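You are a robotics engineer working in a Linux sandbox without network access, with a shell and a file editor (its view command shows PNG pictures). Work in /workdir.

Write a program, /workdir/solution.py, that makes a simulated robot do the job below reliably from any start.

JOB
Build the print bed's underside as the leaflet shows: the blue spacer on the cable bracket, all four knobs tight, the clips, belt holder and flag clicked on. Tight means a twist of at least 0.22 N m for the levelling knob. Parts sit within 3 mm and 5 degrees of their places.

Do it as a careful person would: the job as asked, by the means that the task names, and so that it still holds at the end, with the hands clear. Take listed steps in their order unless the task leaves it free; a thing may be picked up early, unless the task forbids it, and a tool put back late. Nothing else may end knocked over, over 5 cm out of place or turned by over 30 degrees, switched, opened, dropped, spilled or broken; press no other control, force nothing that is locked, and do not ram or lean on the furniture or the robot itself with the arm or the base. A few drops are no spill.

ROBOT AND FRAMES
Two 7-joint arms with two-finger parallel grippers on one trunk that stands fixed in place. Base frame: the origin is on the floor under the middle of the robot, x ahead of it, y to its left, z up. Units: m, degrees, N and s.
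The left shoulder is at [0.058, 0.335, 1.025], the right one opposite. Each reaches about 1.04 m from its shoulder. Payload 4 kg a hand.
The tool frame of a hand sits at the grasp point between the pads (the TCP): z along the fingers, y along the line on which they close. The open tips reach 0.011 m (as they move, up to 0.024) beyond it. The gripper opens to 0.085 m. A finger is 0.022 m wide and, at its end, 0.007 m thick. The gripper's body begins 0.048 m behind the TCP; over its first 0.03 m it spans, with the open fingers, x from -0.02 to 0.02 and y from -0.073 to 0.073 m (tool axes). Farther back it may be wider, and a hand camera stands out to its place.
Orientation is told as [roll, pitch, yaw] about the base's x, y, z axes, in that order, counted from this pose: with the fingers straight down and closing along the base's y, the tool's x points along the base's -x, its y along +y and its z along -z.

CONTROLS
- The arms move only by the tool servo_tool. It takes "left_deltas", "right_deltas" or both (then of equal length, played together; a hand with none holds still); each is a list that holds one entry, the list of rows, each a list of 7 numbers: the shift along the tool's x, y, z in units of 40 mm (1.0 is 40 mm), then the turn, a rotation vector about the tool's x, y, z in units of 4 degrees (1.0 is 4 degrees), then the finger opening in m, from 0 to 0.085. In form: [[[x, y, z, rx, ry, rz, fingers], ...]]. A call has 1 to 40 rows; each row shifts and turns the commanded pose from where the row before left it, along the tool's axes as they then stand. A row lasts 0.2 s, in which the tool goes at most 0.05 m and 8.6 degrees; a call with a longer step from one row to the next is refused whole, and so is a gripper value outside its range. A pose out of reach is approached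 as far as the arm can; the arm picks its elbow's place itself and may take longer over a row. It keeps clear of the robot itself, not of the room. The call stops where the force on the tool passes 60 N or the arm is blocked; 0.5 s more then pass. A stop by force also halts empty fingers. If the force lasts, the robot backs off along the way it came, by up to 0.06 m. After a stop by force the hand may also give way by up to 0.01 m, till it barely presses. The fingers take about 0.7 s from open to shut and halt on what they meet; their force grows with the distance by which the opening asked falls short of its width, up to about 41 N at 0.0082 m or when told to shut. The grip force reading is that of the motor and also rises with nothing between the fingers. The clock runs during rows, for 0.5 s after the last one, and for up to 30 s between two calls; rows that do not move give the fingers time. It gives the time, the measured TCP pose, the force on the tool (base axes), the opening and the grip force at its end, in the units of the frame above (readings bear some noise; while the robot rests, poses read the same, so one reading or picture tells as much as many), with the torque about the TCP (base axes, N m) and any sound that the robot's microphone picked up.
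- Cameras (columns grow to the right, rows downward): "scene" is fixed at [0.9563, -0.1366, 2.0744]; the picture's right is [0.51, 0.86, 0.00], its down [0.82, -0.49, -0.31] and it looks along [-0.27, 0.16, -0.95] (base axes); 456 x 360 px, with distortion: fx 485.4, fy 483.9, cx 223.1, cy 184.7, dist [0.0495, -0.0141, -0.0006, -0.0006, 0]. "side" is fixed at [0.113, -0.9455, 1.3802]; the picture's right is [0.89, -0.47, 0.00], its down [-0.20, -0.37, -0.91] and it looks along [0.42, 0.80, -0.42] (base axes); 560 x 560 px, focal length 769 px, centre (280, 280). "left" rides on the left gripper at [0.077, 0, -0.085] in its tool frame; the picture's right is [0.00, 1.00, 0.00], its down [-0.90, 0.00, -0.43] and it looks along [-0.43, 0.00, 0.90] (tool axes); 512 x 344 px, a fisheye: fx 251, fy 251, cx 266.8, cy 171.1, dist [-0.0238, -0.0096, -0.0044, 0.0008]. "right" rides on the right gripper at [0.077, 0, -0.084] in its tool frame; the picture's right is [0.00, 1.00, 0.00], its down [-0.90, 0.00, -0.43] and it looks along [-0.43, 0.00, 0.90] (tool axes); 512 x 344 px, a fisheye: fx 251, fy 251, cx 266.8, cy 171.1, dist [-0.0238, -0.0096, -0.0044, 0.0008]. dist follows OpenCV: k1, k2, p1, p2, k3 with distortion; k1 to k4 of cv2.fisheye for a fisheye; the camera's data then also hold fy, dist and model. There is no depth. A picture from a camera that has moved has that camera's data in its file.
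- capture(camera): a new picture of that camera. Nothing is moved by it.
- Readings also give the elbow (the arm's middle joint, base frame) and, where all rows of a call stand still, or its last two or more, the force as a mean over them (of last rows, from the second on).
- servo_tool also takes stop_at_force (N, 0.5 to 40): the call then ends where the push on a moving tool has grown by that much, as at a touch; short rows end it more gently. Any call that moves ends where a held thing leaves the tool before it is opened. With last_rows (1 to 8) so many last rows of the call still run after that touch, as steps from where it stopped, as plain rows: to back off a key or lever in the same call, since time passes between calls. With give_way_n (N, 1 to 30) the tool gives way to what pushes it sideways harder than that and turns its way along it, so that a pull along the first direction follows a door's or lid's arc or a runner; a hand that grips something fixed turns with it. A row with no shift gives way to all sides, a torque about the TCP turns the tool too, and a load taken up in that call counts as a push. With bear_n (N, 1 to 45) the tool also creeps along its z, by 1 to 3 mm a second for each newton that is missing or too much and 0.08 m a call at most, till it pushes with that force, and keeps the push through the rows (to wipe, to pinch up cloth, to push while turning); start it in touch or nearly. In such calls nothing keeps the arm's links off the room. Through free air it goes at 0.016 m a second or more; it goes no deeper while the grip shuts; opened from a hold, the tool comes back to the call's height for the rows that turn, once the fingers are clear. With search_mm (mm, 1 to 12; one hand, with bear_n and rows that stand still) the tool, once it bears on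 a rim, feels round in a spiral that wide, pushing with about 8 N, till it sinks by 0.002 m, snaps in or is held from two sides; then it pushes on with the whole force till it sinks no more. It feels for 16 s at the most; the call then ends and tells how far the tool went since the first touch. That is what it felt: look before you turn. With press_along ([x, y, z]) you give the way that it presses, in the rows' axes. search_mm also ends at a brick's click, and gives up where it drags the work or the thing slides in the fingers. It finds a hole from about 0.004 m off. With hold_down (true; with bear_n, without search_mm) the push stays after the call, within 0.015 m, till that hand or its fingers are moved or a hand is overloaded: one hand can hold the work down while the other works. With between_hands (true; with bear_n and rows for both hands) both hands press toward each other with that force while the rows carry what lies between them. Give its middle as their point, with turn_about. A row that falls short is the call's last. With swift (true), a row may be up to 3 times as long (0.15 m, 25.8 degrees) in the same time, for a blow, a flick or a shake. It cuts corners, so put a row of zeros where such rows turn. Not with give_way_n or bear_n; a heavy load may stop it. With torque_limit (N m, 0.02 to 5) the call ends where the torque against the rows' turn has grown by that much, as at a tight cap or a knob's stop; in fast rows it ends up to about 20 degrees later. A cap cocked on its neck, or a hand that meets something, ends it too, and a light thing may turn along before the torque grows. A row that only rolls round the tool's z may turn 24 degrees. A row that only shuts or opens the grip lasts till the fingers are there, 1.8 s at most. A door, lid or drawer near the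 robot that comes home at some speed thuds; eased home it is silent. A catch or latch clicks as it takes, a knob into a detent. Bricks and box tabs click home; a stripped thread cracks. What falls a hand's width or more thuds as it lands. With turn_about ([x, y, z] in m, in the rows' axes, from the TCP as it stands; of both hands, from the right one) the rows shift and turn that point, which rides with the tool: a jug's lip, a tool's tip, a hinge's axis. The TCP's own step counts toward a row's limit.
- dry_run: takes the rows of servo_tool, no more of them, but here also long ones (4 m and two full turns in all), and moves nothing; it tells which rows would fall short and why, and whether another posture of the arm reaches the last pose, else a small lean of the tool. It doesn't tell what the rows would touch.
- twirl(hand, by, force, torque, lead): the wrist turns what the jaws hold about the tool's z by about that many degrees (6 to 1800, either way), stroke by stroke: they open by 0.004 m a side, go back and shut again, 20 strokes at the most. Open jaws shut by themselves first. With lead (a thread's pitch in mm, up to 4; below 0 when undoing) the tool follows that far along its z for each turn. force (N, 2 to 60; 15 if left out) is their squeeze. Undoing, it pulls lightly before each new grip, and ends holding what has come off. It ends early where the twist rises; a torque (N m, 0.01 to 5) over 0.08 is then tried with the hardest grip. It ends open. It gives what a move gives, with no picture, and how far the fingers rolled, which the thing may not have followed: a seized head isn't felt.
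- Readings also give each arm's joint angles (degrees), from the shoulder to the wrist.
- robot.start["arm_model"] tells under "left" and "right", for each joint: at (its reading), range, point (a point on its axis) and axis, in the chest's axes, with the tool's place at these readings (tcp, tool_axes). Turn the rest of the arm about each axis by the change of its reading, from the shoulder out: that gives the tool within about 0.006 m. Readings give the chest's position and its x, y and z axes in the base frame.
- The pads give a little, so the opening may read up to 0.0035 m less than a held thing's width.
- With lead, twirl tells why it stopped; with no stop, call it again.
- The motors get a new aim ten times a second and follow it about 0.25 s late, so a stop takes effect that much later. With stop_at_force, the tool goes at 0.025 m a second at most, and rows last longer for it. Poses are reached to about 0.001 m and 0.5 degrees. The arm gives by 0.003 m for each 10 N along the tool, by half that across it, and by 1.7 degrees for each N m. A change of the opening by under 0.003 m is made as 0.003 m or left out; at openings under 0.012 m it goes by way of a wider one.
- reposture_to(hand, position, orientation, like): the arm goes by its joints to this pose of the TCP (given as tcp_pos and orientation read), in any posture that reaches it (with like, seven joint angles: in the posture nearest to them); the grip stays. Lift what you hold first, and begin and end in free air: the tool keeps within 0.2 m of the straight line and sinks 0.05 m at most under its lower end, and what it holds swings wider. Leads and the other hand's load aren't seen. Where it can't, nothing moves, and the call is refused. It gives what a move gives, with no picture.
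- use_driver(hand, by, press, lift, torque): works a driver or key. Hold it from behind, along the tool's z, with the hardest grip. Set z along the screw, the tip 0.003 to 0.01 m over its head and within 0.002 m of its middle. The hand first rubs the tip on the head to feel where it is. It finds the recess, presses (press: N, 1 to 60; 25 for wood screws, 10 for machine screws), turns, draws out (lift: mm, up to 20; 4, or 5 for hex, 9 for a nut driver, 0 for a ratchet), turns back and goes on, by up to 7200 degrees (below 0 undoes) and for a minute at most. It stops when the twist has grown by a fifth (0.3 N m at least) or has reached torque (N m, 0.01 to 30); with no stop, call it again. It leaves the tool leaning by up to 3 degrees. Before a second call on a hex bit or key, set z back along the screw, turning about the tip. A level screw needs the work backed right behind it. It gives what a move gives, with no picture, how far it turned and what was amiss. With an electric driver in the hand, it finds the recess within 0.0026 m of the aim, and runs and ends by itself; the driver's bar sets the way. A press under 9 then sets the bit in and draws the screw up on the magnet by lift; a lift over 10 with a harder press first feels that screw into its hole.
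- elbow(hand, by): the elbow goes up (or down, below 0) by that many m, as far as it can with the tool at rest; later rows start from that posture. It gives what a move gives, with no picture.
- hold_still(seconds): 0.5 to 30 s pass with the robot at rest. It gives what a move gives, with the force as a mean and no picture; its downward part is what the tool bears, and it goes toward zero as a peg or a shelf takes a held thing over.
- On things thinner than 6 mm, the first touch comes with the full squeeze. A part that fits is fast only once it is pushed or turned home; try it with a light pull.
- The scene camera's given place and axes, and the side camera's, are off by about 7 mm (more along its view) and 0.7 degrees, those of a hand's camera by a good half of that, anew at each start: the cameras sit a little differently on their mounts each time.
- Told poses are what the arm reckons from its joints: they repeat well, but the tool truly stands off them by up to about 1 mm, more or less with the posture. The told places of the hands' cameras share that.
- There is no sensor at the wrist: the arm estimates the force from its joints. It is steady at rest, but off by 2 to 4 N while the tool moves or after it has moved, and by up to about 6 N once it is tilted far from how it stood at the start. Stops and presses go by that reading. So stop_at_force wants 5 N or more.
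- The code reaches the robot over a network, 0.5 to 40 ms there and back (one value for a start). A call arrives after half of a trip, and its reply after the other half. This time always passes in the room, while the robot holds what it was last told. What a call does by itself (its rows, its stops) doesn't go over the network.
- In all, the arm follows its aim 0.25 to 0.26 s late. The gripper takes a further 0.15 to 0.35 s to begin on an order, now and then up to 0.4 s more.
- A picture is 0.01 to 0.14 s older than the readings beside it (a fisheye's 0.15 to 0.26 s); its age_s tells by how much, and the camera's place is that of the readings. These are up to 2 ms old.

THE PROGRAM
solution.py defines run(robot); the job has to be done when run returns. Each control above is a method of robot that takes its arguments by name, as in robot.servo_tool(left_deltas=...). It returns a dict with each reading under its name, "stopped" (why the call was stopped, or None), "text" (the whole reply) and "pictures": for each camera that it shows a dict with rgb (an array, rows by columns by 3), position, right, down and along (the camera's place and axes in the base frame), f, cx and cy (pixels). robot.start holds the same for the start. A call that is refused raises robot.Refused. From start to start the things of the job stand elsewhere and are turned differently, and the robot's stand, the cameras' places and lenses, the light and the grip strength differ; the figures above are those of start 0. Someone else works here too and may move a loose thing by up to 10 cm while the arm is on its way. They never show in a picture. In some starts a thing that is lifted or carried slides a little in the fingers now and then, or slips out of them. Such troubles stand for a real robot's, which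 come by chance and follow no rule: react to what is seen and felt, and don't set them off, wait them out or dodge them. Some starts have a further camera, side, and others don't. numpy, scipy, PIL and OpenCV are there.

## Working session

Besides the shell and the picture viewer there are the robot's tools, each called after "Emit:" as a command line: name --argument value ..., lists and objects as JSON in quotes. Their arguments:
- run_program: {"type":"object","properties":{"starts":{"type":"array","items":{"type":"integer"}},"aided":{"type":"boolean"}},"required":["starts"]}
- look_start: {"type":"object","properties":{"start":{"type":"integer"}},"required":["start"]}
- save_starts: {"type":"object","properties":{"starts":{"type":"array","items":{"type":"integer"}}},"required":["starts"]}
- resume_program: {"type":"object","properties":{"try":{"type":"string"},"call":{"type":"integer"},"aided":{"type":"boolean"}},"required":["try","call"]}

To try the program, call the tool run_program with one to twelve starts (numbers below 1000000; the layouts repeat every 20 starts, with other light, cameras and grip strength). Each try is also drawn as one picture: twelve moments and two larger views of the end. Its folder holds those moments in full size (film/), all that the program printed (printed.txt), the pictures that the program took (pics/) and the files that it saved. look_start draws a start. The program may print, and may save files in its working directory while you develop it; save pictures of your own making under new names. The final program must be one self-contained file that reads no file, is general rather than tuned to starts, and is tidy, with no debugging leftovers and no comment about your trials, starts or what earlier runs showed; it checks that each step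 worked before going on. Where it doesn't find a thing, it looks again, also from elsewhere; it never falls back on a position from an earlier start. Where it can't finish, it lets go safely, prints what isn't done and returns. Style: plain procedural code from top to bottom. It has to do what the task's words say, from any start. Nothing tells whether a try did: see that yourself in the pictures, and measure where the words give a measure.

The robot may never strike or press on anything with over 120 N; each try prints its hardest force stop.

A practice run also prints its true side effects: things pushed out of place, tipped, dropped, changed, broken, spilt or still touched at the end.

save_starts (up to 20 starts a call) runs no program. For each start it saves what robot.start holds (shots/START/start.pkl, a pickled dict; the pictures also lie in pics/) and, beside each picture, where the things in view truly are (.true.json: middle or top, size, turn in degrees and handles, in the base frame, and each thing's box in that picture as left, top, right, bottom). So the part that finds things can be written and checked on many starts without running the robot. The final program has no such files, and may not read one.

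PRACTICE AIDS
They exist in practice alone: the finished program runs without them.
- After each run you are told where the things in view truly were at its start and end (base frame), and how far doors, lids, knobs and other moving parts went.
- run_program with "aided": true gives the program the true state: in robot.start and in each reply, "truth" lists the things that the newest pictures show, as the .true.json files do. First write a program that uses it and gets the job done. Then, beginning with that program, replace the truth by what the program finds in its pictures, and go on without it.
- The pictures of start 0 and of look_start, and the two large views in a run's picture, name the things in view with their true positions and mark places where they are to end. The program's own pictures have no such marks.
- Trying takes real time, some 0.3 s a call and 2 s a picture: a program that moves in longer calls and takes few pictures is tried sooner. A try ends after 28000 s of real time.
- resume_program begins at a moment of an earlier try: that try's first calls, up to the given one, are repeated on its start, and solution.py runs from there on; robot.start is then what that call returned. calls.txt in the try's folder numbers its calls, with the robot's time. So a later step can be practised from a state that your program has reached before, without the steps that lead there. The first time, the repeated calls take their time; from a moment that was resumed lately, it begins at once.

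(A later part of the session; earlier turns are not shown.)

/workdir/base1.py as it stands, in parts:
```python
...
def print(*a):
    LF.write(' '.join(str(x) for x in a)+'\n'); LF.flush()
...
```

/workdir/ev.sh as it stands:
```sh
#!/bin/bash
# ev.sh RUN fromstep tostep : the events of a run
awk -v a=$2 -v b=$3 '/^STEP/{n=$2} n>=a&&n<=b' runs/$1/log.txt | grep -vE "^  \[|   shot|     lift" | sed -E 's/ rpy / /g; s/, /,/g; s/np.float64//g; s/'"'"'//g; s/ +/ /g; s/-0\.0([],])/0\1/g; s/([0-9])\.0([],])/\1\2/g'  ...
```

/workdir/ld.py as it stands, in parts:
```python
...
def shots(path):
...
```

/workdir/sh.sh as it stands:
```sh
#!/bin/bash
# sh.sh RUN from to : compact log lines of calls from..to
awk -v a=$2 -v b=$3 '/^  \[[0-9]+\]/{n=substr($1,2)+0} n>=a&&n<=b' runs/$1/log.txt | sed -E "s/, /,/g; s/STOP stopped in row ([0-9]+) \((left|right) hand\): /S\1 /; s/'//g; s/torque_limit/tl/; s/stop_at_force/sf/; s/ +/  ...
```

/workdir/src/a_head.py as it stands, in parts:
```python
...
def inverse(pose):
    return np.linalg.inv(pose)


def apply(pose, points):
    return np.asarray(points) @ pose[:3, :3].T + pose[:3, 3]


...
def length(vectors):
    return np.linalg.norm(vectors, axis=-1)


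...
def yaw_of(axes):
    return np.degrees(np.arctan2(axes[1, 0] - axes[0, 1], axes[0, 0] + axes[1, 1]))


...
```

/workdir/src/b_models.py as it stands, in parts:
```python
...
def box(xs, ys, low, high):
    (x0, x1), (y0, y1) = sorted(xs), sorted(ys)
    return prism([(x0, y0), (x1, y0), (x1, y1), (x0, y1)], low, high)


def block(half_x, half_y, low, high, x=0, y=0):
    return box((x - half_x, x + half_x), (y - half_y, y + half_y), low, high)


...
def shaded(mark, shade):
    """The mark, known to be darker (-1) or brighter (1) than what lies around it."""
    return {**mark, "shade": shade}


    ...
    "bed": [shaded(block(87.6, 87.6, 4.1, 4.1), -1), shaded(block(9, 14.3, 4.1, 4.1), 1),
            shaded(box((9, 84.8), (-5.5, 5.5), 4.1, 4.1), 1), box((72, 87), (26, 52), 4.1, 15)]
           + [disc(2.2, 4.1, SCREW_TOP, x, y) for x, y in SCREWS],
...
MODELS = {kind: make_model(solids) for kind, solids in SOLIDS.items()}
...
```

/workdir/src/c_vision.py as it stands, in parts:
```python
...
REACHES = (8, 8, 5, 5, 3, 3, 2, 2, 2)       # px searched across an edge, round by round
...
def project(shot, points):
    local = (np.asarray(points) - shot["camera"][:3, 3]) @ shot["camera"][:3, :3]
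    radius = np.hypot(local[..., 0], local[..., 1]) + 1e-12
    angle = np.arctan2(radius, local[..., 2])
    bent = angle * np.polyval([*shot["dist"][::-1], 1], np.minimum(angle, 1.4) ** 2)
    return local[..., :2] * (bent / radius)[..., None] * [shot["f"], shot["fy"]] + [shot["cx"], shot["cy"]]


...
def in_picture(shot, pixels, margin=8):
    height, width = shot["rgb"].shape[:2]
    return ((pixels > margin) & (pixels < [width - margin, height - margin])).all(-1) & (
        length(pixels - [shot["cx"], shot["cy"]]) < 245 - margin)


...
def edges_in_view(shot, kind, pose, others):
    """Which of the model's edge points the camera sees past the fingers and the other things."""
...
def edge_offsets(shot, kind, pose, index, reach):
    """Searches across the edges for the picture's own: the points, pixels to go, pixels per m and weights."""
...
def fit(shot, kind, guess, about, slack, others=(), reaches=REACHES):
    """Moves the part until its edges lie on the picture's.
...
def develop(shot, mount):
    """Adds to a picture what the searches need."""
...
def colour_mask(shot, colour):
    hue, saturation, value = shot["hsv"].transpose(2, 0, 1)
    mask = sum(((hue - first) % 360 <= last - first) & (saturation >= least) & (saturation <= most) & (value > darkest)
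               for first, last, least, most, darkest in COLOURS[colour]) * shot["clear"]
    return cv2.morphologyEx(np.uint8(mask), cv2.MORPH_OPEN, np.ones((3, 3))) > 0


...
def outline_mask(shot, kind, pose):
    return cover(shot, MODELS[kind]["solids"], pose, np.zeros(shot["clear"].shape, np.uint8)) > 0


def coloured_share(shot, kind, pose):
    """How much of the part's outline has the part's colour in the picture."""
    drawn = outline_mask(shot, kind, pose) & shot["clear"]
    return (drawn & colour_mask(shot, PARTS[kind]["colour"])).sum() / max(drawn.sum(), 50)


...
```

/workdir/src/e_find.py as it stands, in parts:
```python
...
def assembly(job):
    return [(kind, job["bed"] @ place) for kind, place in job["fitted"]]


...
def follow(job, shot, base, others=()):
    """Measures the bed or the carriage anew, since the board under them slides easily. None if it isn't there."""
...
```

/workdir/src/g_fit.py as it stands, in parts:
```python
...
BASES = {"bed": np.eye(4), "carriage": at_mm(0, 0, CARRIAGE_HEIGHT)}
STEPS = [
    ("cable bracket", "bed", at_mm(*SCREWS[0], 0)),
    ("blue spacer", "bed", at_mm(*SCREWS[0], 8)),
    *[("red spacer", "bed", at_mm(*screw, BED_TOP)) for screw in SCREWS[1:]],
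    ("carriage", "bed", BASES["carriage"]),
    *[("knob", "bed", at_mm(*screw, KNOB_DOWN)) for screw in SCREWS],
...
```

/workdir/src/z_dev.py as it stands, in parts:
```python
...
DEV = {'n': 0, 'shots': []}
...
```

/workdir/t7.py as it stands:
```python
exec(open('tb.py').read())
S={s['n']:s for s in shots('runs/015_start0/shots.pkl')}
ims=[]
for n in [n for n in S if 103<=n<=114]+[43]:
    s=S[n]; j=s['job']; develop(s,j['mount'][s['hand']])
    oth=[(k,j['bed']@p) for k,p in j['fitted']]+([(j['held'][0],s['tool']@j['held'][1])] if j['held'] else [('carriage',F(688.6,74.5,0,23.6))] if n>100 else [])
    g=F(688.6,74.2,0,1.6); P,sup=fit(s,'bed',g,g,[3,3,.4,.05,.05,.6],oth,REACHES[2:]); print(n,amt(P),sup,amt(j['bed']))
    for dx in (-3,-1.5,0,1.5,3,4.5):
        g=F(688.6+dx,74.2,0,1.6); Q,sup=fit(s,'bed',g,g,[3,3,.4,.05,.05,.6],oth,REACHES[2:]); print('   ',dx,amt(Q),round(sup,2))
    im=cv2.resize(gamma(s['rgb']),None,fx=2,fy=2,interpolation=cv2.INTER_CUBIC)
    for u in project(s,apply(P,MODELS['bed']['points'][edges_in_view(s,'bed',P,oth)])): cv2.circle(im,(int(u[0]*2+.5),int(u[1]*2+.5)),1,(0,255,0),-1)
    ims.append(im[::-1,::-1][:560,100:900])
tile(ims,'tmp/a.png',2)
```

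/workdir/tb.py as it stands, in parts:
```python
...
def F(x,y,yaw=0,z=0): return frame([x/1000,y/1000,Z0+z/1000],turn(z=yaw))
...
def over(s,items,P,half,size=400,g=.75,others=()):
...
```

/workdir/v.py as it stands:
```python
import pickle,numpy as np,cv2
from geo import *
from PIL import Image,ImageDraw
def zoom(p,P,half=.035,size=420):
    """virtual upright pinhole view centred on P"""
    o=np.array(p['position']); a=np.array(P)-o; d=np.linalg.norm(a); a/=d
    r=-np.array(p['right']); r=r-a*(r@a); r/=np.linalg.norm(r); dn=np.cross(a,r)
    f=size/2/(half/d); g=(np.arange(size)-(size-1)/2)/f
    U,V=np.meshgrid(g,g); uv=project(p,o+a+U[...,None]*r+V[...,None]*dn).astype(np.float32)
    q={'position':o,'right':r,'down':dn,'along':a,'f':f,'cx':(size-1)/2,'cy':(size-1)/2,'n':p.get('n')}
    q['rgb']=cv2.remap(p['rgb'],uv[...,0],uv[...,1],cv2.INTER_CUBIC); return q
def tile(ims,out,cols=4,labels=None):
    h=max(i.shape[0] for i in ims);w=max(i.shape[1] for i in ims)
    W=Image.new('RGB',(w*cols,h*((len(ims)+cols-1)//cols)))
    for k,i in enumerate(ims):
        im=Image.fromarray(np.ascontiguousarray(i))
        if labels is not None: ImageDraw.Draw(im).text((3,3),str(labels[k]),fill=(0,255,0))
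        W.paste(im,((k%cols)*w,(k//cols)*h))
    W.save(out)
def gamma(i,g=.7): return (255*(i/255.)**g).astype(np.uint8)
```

View /workdir/tmp/a.png

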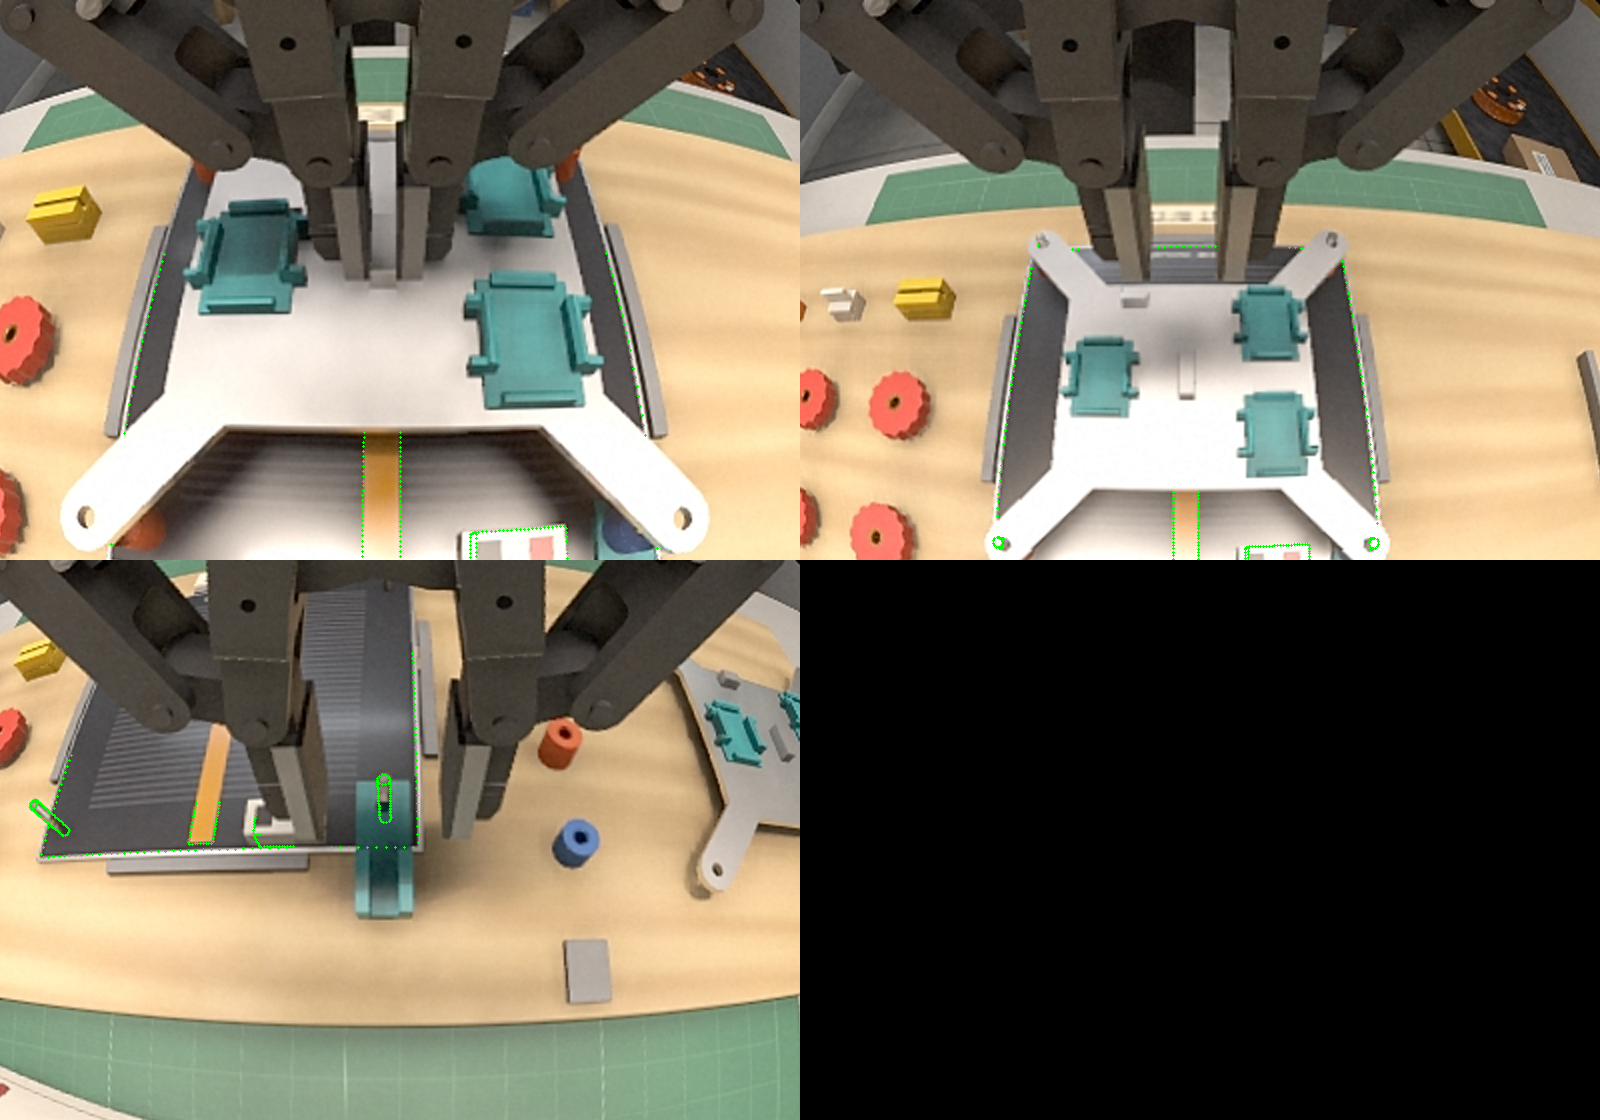

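```bash
cd /workdir && sed -i 's/shaded(box((9, 84.8), (-5.5, 5.5), 4.1, 4.1), 1), box((72, 87), (26, 52), 4.1, 15)\]/shaded(box((9, 84.8), (-5.5, 5.5), 4.1, 4.1), 1), shaded(box((72, 87), (26, 52), 4.1, 15), 1)]/' src/b_models.py && python t7.py | head -14 && cat > t8.py <<'EOF'
exec(open('tb.py').read()+open('src/d_motion.py').read()+''.join(l for f in ('e_find','f_grip','g_fit') for l in open(f'src/{f}.py') if not l.rstrip().endswith('#DEV')))
import glob,collections
from multiprocessing import Pool
def one(run):
    G=[]
    for s in shots(run+'/shots.pkl')[:150]:
        j=s['job']
        if j['bed'] is None or j['held'] or np.allclose(j['mount']['left'],np.eye(4)): continue
        develop(s,j['mount'][s['hand']]); nf=len(j['fitted']); order=STEPS[:6]+STEPS[10:]; base=None
        for i,(k,b,pl) in enumerate(order):
            if i==nf or b=='carriage' and nf<6 or i<5 and nf>5 or k=='bearing' and nf>9: continue
            M=j['bed']@BASES[b]@pl; px=project(s,apply(M,MODELS[k]['corners']))
            if length(M[:3,3]-s['camera'][:3,3])>.23 or not in_picture(s,px).all() or s['clear'][tuple(np.int32(px).T[::-1])].mean()<.8: continue
            if base is None:
                base=follow(j,s,b)
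                if base is None: break
            M=j['bed']@BASES[b]@pl
            oth=[t for t in assembly(j) if t[0]!=k or length((t[1]-M)[:3,3])>.003]
            P,sup=fit(s,k,M,M,[.5,.5,.7,.5,.5,3],oth,REACHES[2:])
            d=outline_mask(s,k,P)&s['clear']
            G.append(((k,i<nf),[sup,coloured_share(s,k,P),(d&colour_mask(s,'teal')).sum()/d.sum(),length((inverse(M)@P)[:2,3])*1000,abs(yaw_of(inverse(M)@P))]))
    return G
with Pool(2) as p: R=sum(p.map(one,sorted(glob.glob('runs/015_start*'))),[])
G=collections.defaultdict(list)
for k,v in R: G[k].append(v)
for k in sorted(G):
    v=np.array(G[k]); print(f'{k[0]:13s}',int(k[1]),len(v),*[np.round(np.percentile(v,q,axis=0),2).tolist() for q in (0,5,95,100)])
EOF
python t8.py
```

```text
106 [689.26  73.8  750.4   -0.     0.01  -0.  ] 0.5191531034797945 [688.35  74.18 750.29   0.     0.     0.05]
    -3 [685.11  73.83 750.45  -0.     0.01  -0.03] 0.43
    -1.5 [689.23  73.8  750.4   -0.     0.01   0.01] 0.52
    0 [689.26  73.8  750.4   -0.     0.01  -0.  ] 0.52
    1.5 [690.52  73.93 750.41  -0.01   0.    -0.22] 0.45
    3 [692.02  73.76 750.39   0.     0.01   0.1 ] 0.5
    4.5 [692.14  73.81 750.41  -0.     0.01  -0.01] 0.52
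114 [688.29  74.56 750.14   0.    -0.     0.2 ] 0.5732594271789132 [692.07  73.77 750.29   0.     0.     0.07]
    -3 [684.87  74.58 750.24  -0.     0.01   0.14] 0.45
    -1.5 [688.27  74.55 750.15   0.    -0.     0.21] 0.57
    0 [688.29  74.56 750.14   0.    -0.     0.2 ] 0.57
    1.5 [690.    74.66 750.29  -0.     0.     0.02] 0.51
    3 [691.77  74.61 750.21  -0.     0.01   0.14] 0.53
    4.5 [691.88  74.64 750.2   -0.     0.01   0.09] 0.52Traceback (most recent call last):
  File "/workdir/t8.py", line 1, in <module>
    exec(open('tb.py').read()+open('src/d_motion.py').read()+''.join(l for f in ('e_find','f_grip','g_fit') for l in open(f'src/{f}.py') if not l.rstrip().endswith('#DEV')))
    ~~~~^^^^^^^^^^^^^^^^^^^^^^^^^^^^^^^^^^^^^^^^^^^^^^^^^^^^^^^^^^^^^^^^^^^^^^^^^^^^^^^^^^^^^^^^^^^^^^^^^^^^^^^^^^^^^^^^^^^^^^^^^^^^^^^^^^^^^^^^^^^^^^^^^^^^^^^^^^^^^^^^^^^^^
  File "<string>", line 913
    except (GiveUp, Setback) as trouble:
    ^^^^^^
IndentationError: expected an indented block after 'try' statement on line 909
```

```bash
cd /workdir && cat > fb.py <<'EOF'
exec(open('tb.py').read())
exec(''.join(l.replace('#FINAL ','') for f in ('d_motion','e_find','f_grip','g_fit') for l in open(f'src/{f}.py') if not l.rstrip().endswith('#DEV')))
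EOF
sed -i "1s/.*/exec(open('fb.py').read())/" t8.py && python t8.py; cat > t9.py <<'EOF'
exec(open('tb.py').read())
ims=[]
for run,ns in ((0,(106,114,12,14)),(5,(6,14))):
  S={s['n']:s for s in shots(f'runs/015_start{run}/shots.pkl')}
  mount=S[max(S)]['job']['mount']
  for n in ns:
    n=min(S,key=lambda q:abs(q-n))
    s=S[n]; j=s['job']; develop(s,mount[s['hand']]); g=F(689.3,74,0,1.6) if run==0 else F(690.5,74.7,0,-1.3)
    P,sup=fit(s,'bed',g,g,[3,3,.4,.05,.05,.6],[],REACHES[2:])
    ims+=[over(s,[('bed',P)],apply(P,[.08,.039,.015]),.022,330,1.3)]
tile(ims,'tmp/a.png',3)
EOF
python t9.py
```

```text
bearing       0 6 [0.18, 0.0, 0.85, 0.13, 0.19] [0.2, 0.01, 0.85, 0.13, 0.3] [0.44, 0.15, 0.99, 1.1, 3.69] [0.46, 0.16, 1.0, 1.23, 3.77]
bearing       1 26 [0.34, 0.21, 0.0, 0.08, 0.06] [0.45, 0.37, 0.0, 0.11, 0.1] [0.75, 0.99, 0.09, 0.92, 2.4] [0.79, 1.0, 0.15, 1.04, 3.04]
belt holder   0 12 [0.02, 0.0, 0.0, 0.02, 0.04] [0.03, 0.0, 0.0, 0.05, 0.04] [0.19, 0.0, 0.0, 0.93, 2.04] [0.21, 0.0, 0.0, 0.95, 2.32]
belt holder   1 3 [0.8, 0.67, 0.0, 0.05, 0.57] [0.8, 0.68, 0.0, 0.08, 0.62] [0.87, 0.75, 0.0, 0.49, 1.51] [0.88, 0.75, 0.0, 0.51, 1.57]
blue spacer   0 20 [0.07, 0.0, 0.0, 0.05, 0.0] [0.07, 0.0, 0.0, 0.07, 0.0] [0.21, 0.0, 0.75, 0.52, 0.11] [0.23, 0.0, 0.76, 0.62, 0.21]
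blue spacer   1 15 [0.71, 0.6, 0.01, 0.18, 0.02] [0.72, 0.63, 0.02, 0.19, 0.02] [0.88, 0.75, 0.1, 0.63, 0.52] [0.89, 0.75, 0.1, 0.7, 0.7]
cable bracket 1 25 [0.62, 0.49, 0.49, 0.08, 0.03] [0.63, 0.57, 0.57, 0.19, 0.08] [0.9, 0.8, 0.8, 0.92, 2.03] [0.91, 0.8, 0.8, 0.95, 2.43]
carriage      1 34 [0.18, 0.57, 0.01, 0.12, 0.0] [0.2, 0.62, 0.02, 0.27, 0.0] [0.62, 0.92, 0.09, 0.92, 0.3] [0.64, 0.95, 0.2, 1.1, 0.33]
clip          0 45 [0.17, 0.0, 0.0, 0.15, 0.03] [0.2, 0.0, 0.0, 0.18, 0.06] [0.47, 0.0, 0.62, 0.94, 1.92] [0.5, 0.0, 0.66, 1.18, 2.82]
clip          1 89 [0.08, 0.07, 0.0, 0.02, 0.01] [0.1, 0.07, 0.0, 0.04, 0.04] [0.86, 0.89, 0.05, 0.79, 1.67] [0.88, 0.92, 0.08, 1.29, 4.63]
flag          0 52 [0.05, 0.62, 0.0, 0.03, 0.03] [0.08, 0.68, 0.0, 0.06, 0.05] [0.36, 1.0, 0.0, 0.76, 2.06] [0.39, 1.0, 0.0, 0.96, 3.56]
flag          1 2 [0.69, 0.79, 0.0, 0.19, 0.01] [0.7, 0.8, 0.0, 0.21, 0.02] [0.79, 0.99, 0.0, 0.6, 0.18] [0.8, 1.0, 0.0, 0.62, 0.19]
red spacer    0 18 [0.1, 0.0, 0.0, 0.04, 0.0] [0.12, 0.0, 0.0, 0.06, 0.01] [0.23, 0.0, 0.0, 0.44, 0.15] [0.23, 0.0, 0.0, 0.68, 0.16]
red spacer    1 10 [0.37, 0.0, 0.0, 0.04, 0.02] [0.38, 0.05, 0.0, 0.11, 0.03] [0.9, 0.71, 0.0, 0.61, 0.12] [0.9, 0.71, 0.0, 0.63, 0.14]
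```

View /workdir/tmp/a.png

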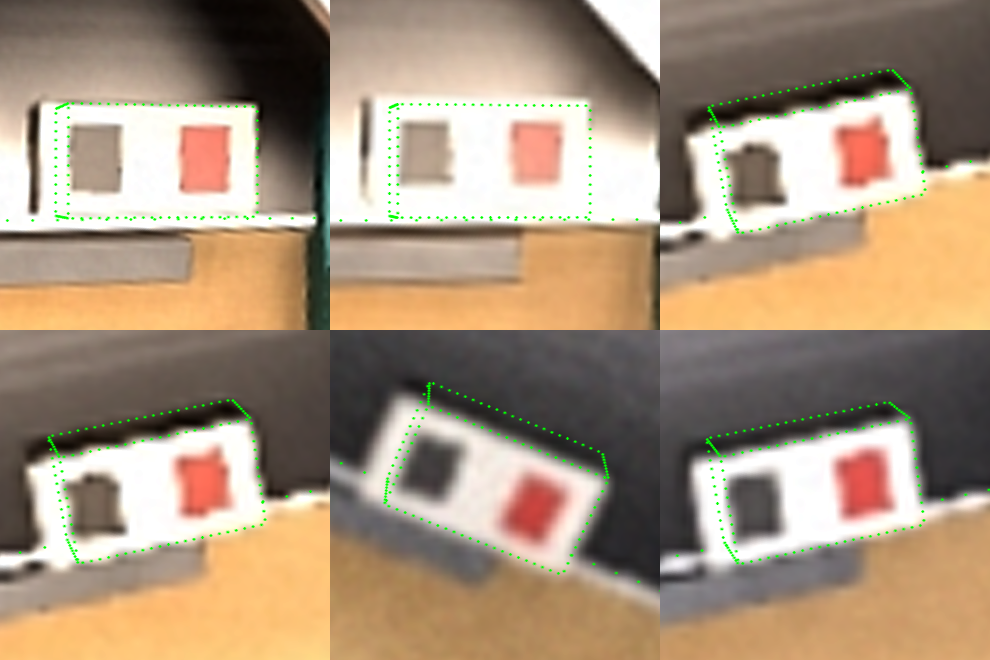

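```bash
cd /workdir && python - <<'EOF'
p='src/b_models.py'; s=open(p).read()
s=s.replace('''shaded(box((72, 87), (26, 52), 4.1, 15), 1)]
''','''box((72, 87), (22, 52), 4.1, 15)]
           + [shaded(block(4.5, 3.5, 15, 15, 79.5, y), -1) for y in (29.6, 44.6)]
''')
open(p,'w').write(s)
EOF
python t7.py | head -14; cat > t9.py <<'EOF'
exec(open('tb.py').read())
import glob
M=MODELS['bed']; P=M['points']*1000
groups={'sq x':(abs(P[:,2]-15)<.1)&(M['shade']<0)&(abs(M['along'][:,1])>.9),'sq y':(abs(P[:,2]-15)<.1)&(M['shade']<0)&(abs(M['along'][:,0])>.9)}
acc={}
for run in range(8):
  S=shots(f'runs/015_start{run}/shots.pkl'); mount=S[20]['job']['mount']; bed=S[8]['job']['bed']
  for s in S[2:8]:
    develop(s,mount[s['hand']]); B,sup=fit(s,'bed',bed,bed,[3,3,1,.05,.05,.6],[],REACHES[2:])
    idx=edges_in_view(s,'bed',B,[]); pts,off,sl,w=edge_offsets(s,'bed',B,idx,2)
    for i,o,l,ww in zip(idx,off,sl,w):
        if abs(P[i,2]-15)<.1 and ww>.5:
            ax=0 if abs(M['along'][i,1])>.9 else 1
            acc.setdefault(('xy'[ax],round(P[i,ax],1)),[]).append(o/l[ax]*1000)
for k in sorted(acc): print(k,len(acc[k]),round(np.median(acc[k]),2))
EOF
python t9.py
```

```text
106 [689.13  73.77 750.35   0.     0.01   0.06] 0.7225084459895237 [688.35  74.18 750.29   0.     0.     0.05]
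    -3 [685.66  73.83 750.44  -0.     0.01  -0.  ] 0.51
    -1.5 [689.12  73.77 750.36   0.     0.01   0.06] 0.72
    0 [689.13  73.77 750.35   0.     0.01   0.06] 0.72
    1.5 [689.17  73.78 750.36  -0.     0.01   0.05] 0.72
    3 [692.06  73.75 750.37   0.     0.01   0.06] 0.67
    4.5 [692.08  73.77 750.38   0.     0.01   0.05] 0.68
114 [688.33  74.55 750.13   0.    -0.     0.18] 0.7044314170418827 [692.07  73.77 750.29   0.     0.     0.07]
    -3 [684.77  74.58 750.21  -0.     0.01   0.14] 0.53
    -1.5 [688.32  74.55 750.14   0.    -0.     0.18] 0.71
    0 [688.33  74.55 750.13   0.    -0.     0.18] 0.7
    1.5 [690.1   74.67 750.29  -0.01   0.     0.04] 0.56
    3 [691.77  74.6  750.22  -0.     0.01   0.12] 0.63
    4.5 [691.79  74.6  750.22  -0.     0.01   0.12] 0.63
('x', np.float64(72.0)) 1194 -0.34
('x', np.float64(75.0)) 567 0.55
('x', np.float64(84.0)) 520 -0.07
('x', np.float64(87.0)) 1050 0.21
('y', np.float64(22.0)) 576 -0.27
('y', np.float64(26.1)) 380 0.21
('y', np.float64(33.1)) 369 -0.31
('y', np.float64(41.1)) 369 0.28
('y', np.float64(48.1)) 358 -0.24
('y', np.float64(52.0)) 515 0.24
```

```bash
cd /workdir && ./sh.sh 015_start5 99 105 170 | head -14; ./sh.sh 015_start5 124 132 170 | head -12;  ./ev.sh 015_start4 0 0 100 | tail -12 | cut -c1-110
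```

```text
 [99] t172.2 l 13 [716.2,363.8,887.9] [0.1,0.1,179.7] F [0.5,0.1,0.3] Tz 0.04 g 85.2 0.1 q7 3 
 shot 100 left
 seen [(carriage,[715.6,363.3,758.7],0,0,0.63)]
 plan left pitch 0 cost 0.9 take [715.6,363.3,788.1] rpy [180.0,0.0,-0.1]
 [101] t174.2 l 6 [716.2,363.6,815.8] [0.1,0.0,179.7] F [0.1,0.2,2.1] Tz 0.04 g 24.8 0.1 q7 3 
 [102] t176.1 l 7 {sf: 10} [716.5,363.8,790.9] [0.2,0.2,179.7] F [-2.0,1.0,6.4] Tz 0.07 g 24.8 0.5 q7 3 
 SETBACK the fingers met something on the way down
 truth [(bed carriage,[0.715,0.363,0.767],-90.0,0)]
 [104] t182.6 l 30 [679.7,73.1,859.5] [0.3,-4.7,7.6] F [-2.3,0.4,2.3] Tz -0.08 g 24.8 0.1 q7 134 
 shot 105 left
 follow bed 0.8 [690.5,74.6,748.0] rpy [0.0,-0.0,-0.5]
 follow bed 0.76 [690.5,74.6,747.9] rpy [0.0,-0.0,-0.5]
 lift 0.0 0.26 0.57 [0.5,-1.0,-1.3] rpy [-0.8,-0.0,-0.2]
 lift 2.0 0.23 0.56 [-0.1,-0.8,2.2] rpy [0.1,-0.5,0.0]
 [124] t223.4 l 7 {sf: 10} [715.8,363.8,790.1] [0.2,0.0,179.7] F [-0.5,-0.4,5.0] Tz 0.01 g 24.0 0.1 q7 0 
 [125] t224.9 l 2 [715.7,364.1,789.7] [0.1,0.0,-179.7] F [0.9,1.4,4.6] Tz -0.01 g 6.7 44.6 q7 -1 
 [126] t229.4 l 20 [690.3,73.9,813.4] [-0.2,0.2,179.5] F [-0.1,-0.2,0.7] Tz -0.06 g 6.7 44.1 q7 -24 
 shot 127 left
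 held 0.63 [0.1,-0.1,0.1] rpy [-0.0,0.2,-0.2]
 follow bed 0.75 [690.7,75.2,747.5] rpy [-0.0,0.0,-0.7]
 [128] t230.5 l 2 [690.7,75.2,811.8] [-0.2,0.2,179.5] F [0.5,-0.2,0.6] Tz -0.02 g 6.7 44.2 q7 -24 
 [129] t231.2 l 1 [691.0,75.5,810.0] [0.1,-0.3,179.5] F [0.5,-0.1,0.1] Tz 0.0 g 6.7 44.9 q7 -23 
 [130] t232.5 l 4 {sf: 7} [691.3,74.8,799.6] [0.1,-0.2,179.5] F [-0.5,0.3,3.7] Tz -0.12 g 6.7 45.3 q7 -23 
 down 7 off [0.5,-0.3,-0.4] entry 10.0
 home off [0.5,-0.4,-0.0] 
 [131] t234.1 l 2 [691.2,74.9,799.7] [0.1,-0.3,179.5] F [0.2,0.3,2.3] Tz -0.12 g 17.3 0.0 q7 -23 
 check cable bracket 0.3 False
 follow bed 0.7 [689.6,74.4,748] [0,0,-0.1]
 seen [(carriage,[714.7,364,759.2],0,0,0.59),(cable bracket,[816.7,198,748.1],-92,0,(0.82)),(blue sp
 seen [(cable bracket,[816,196.1,748.2],-93,0,(0.66))]
 plan left pitch 8 cost 34.7 take [810.7,171.6,780.1] [-170,-8,-92.6]
 held 0.3 [0.8,0.5,0] [0,0.1,0.4]
 held slid 0.31 [0.2,0.3,1.9] [0.1,-0.9,0]
 follow bed 0.74 [689.8,74.2,748.7] [0,0,-0.2]
 down 7 off [0.8,-0.5,1.7] entry 28.0
 home off [0.9,-0.6,2.2] 
 follow bed 0.75 [689.4,74,748.5] [0,0,-0.1]
 check cable bracket 0.76 [-0.1,0,0.4] [0.1,0.2,-0.5]
```

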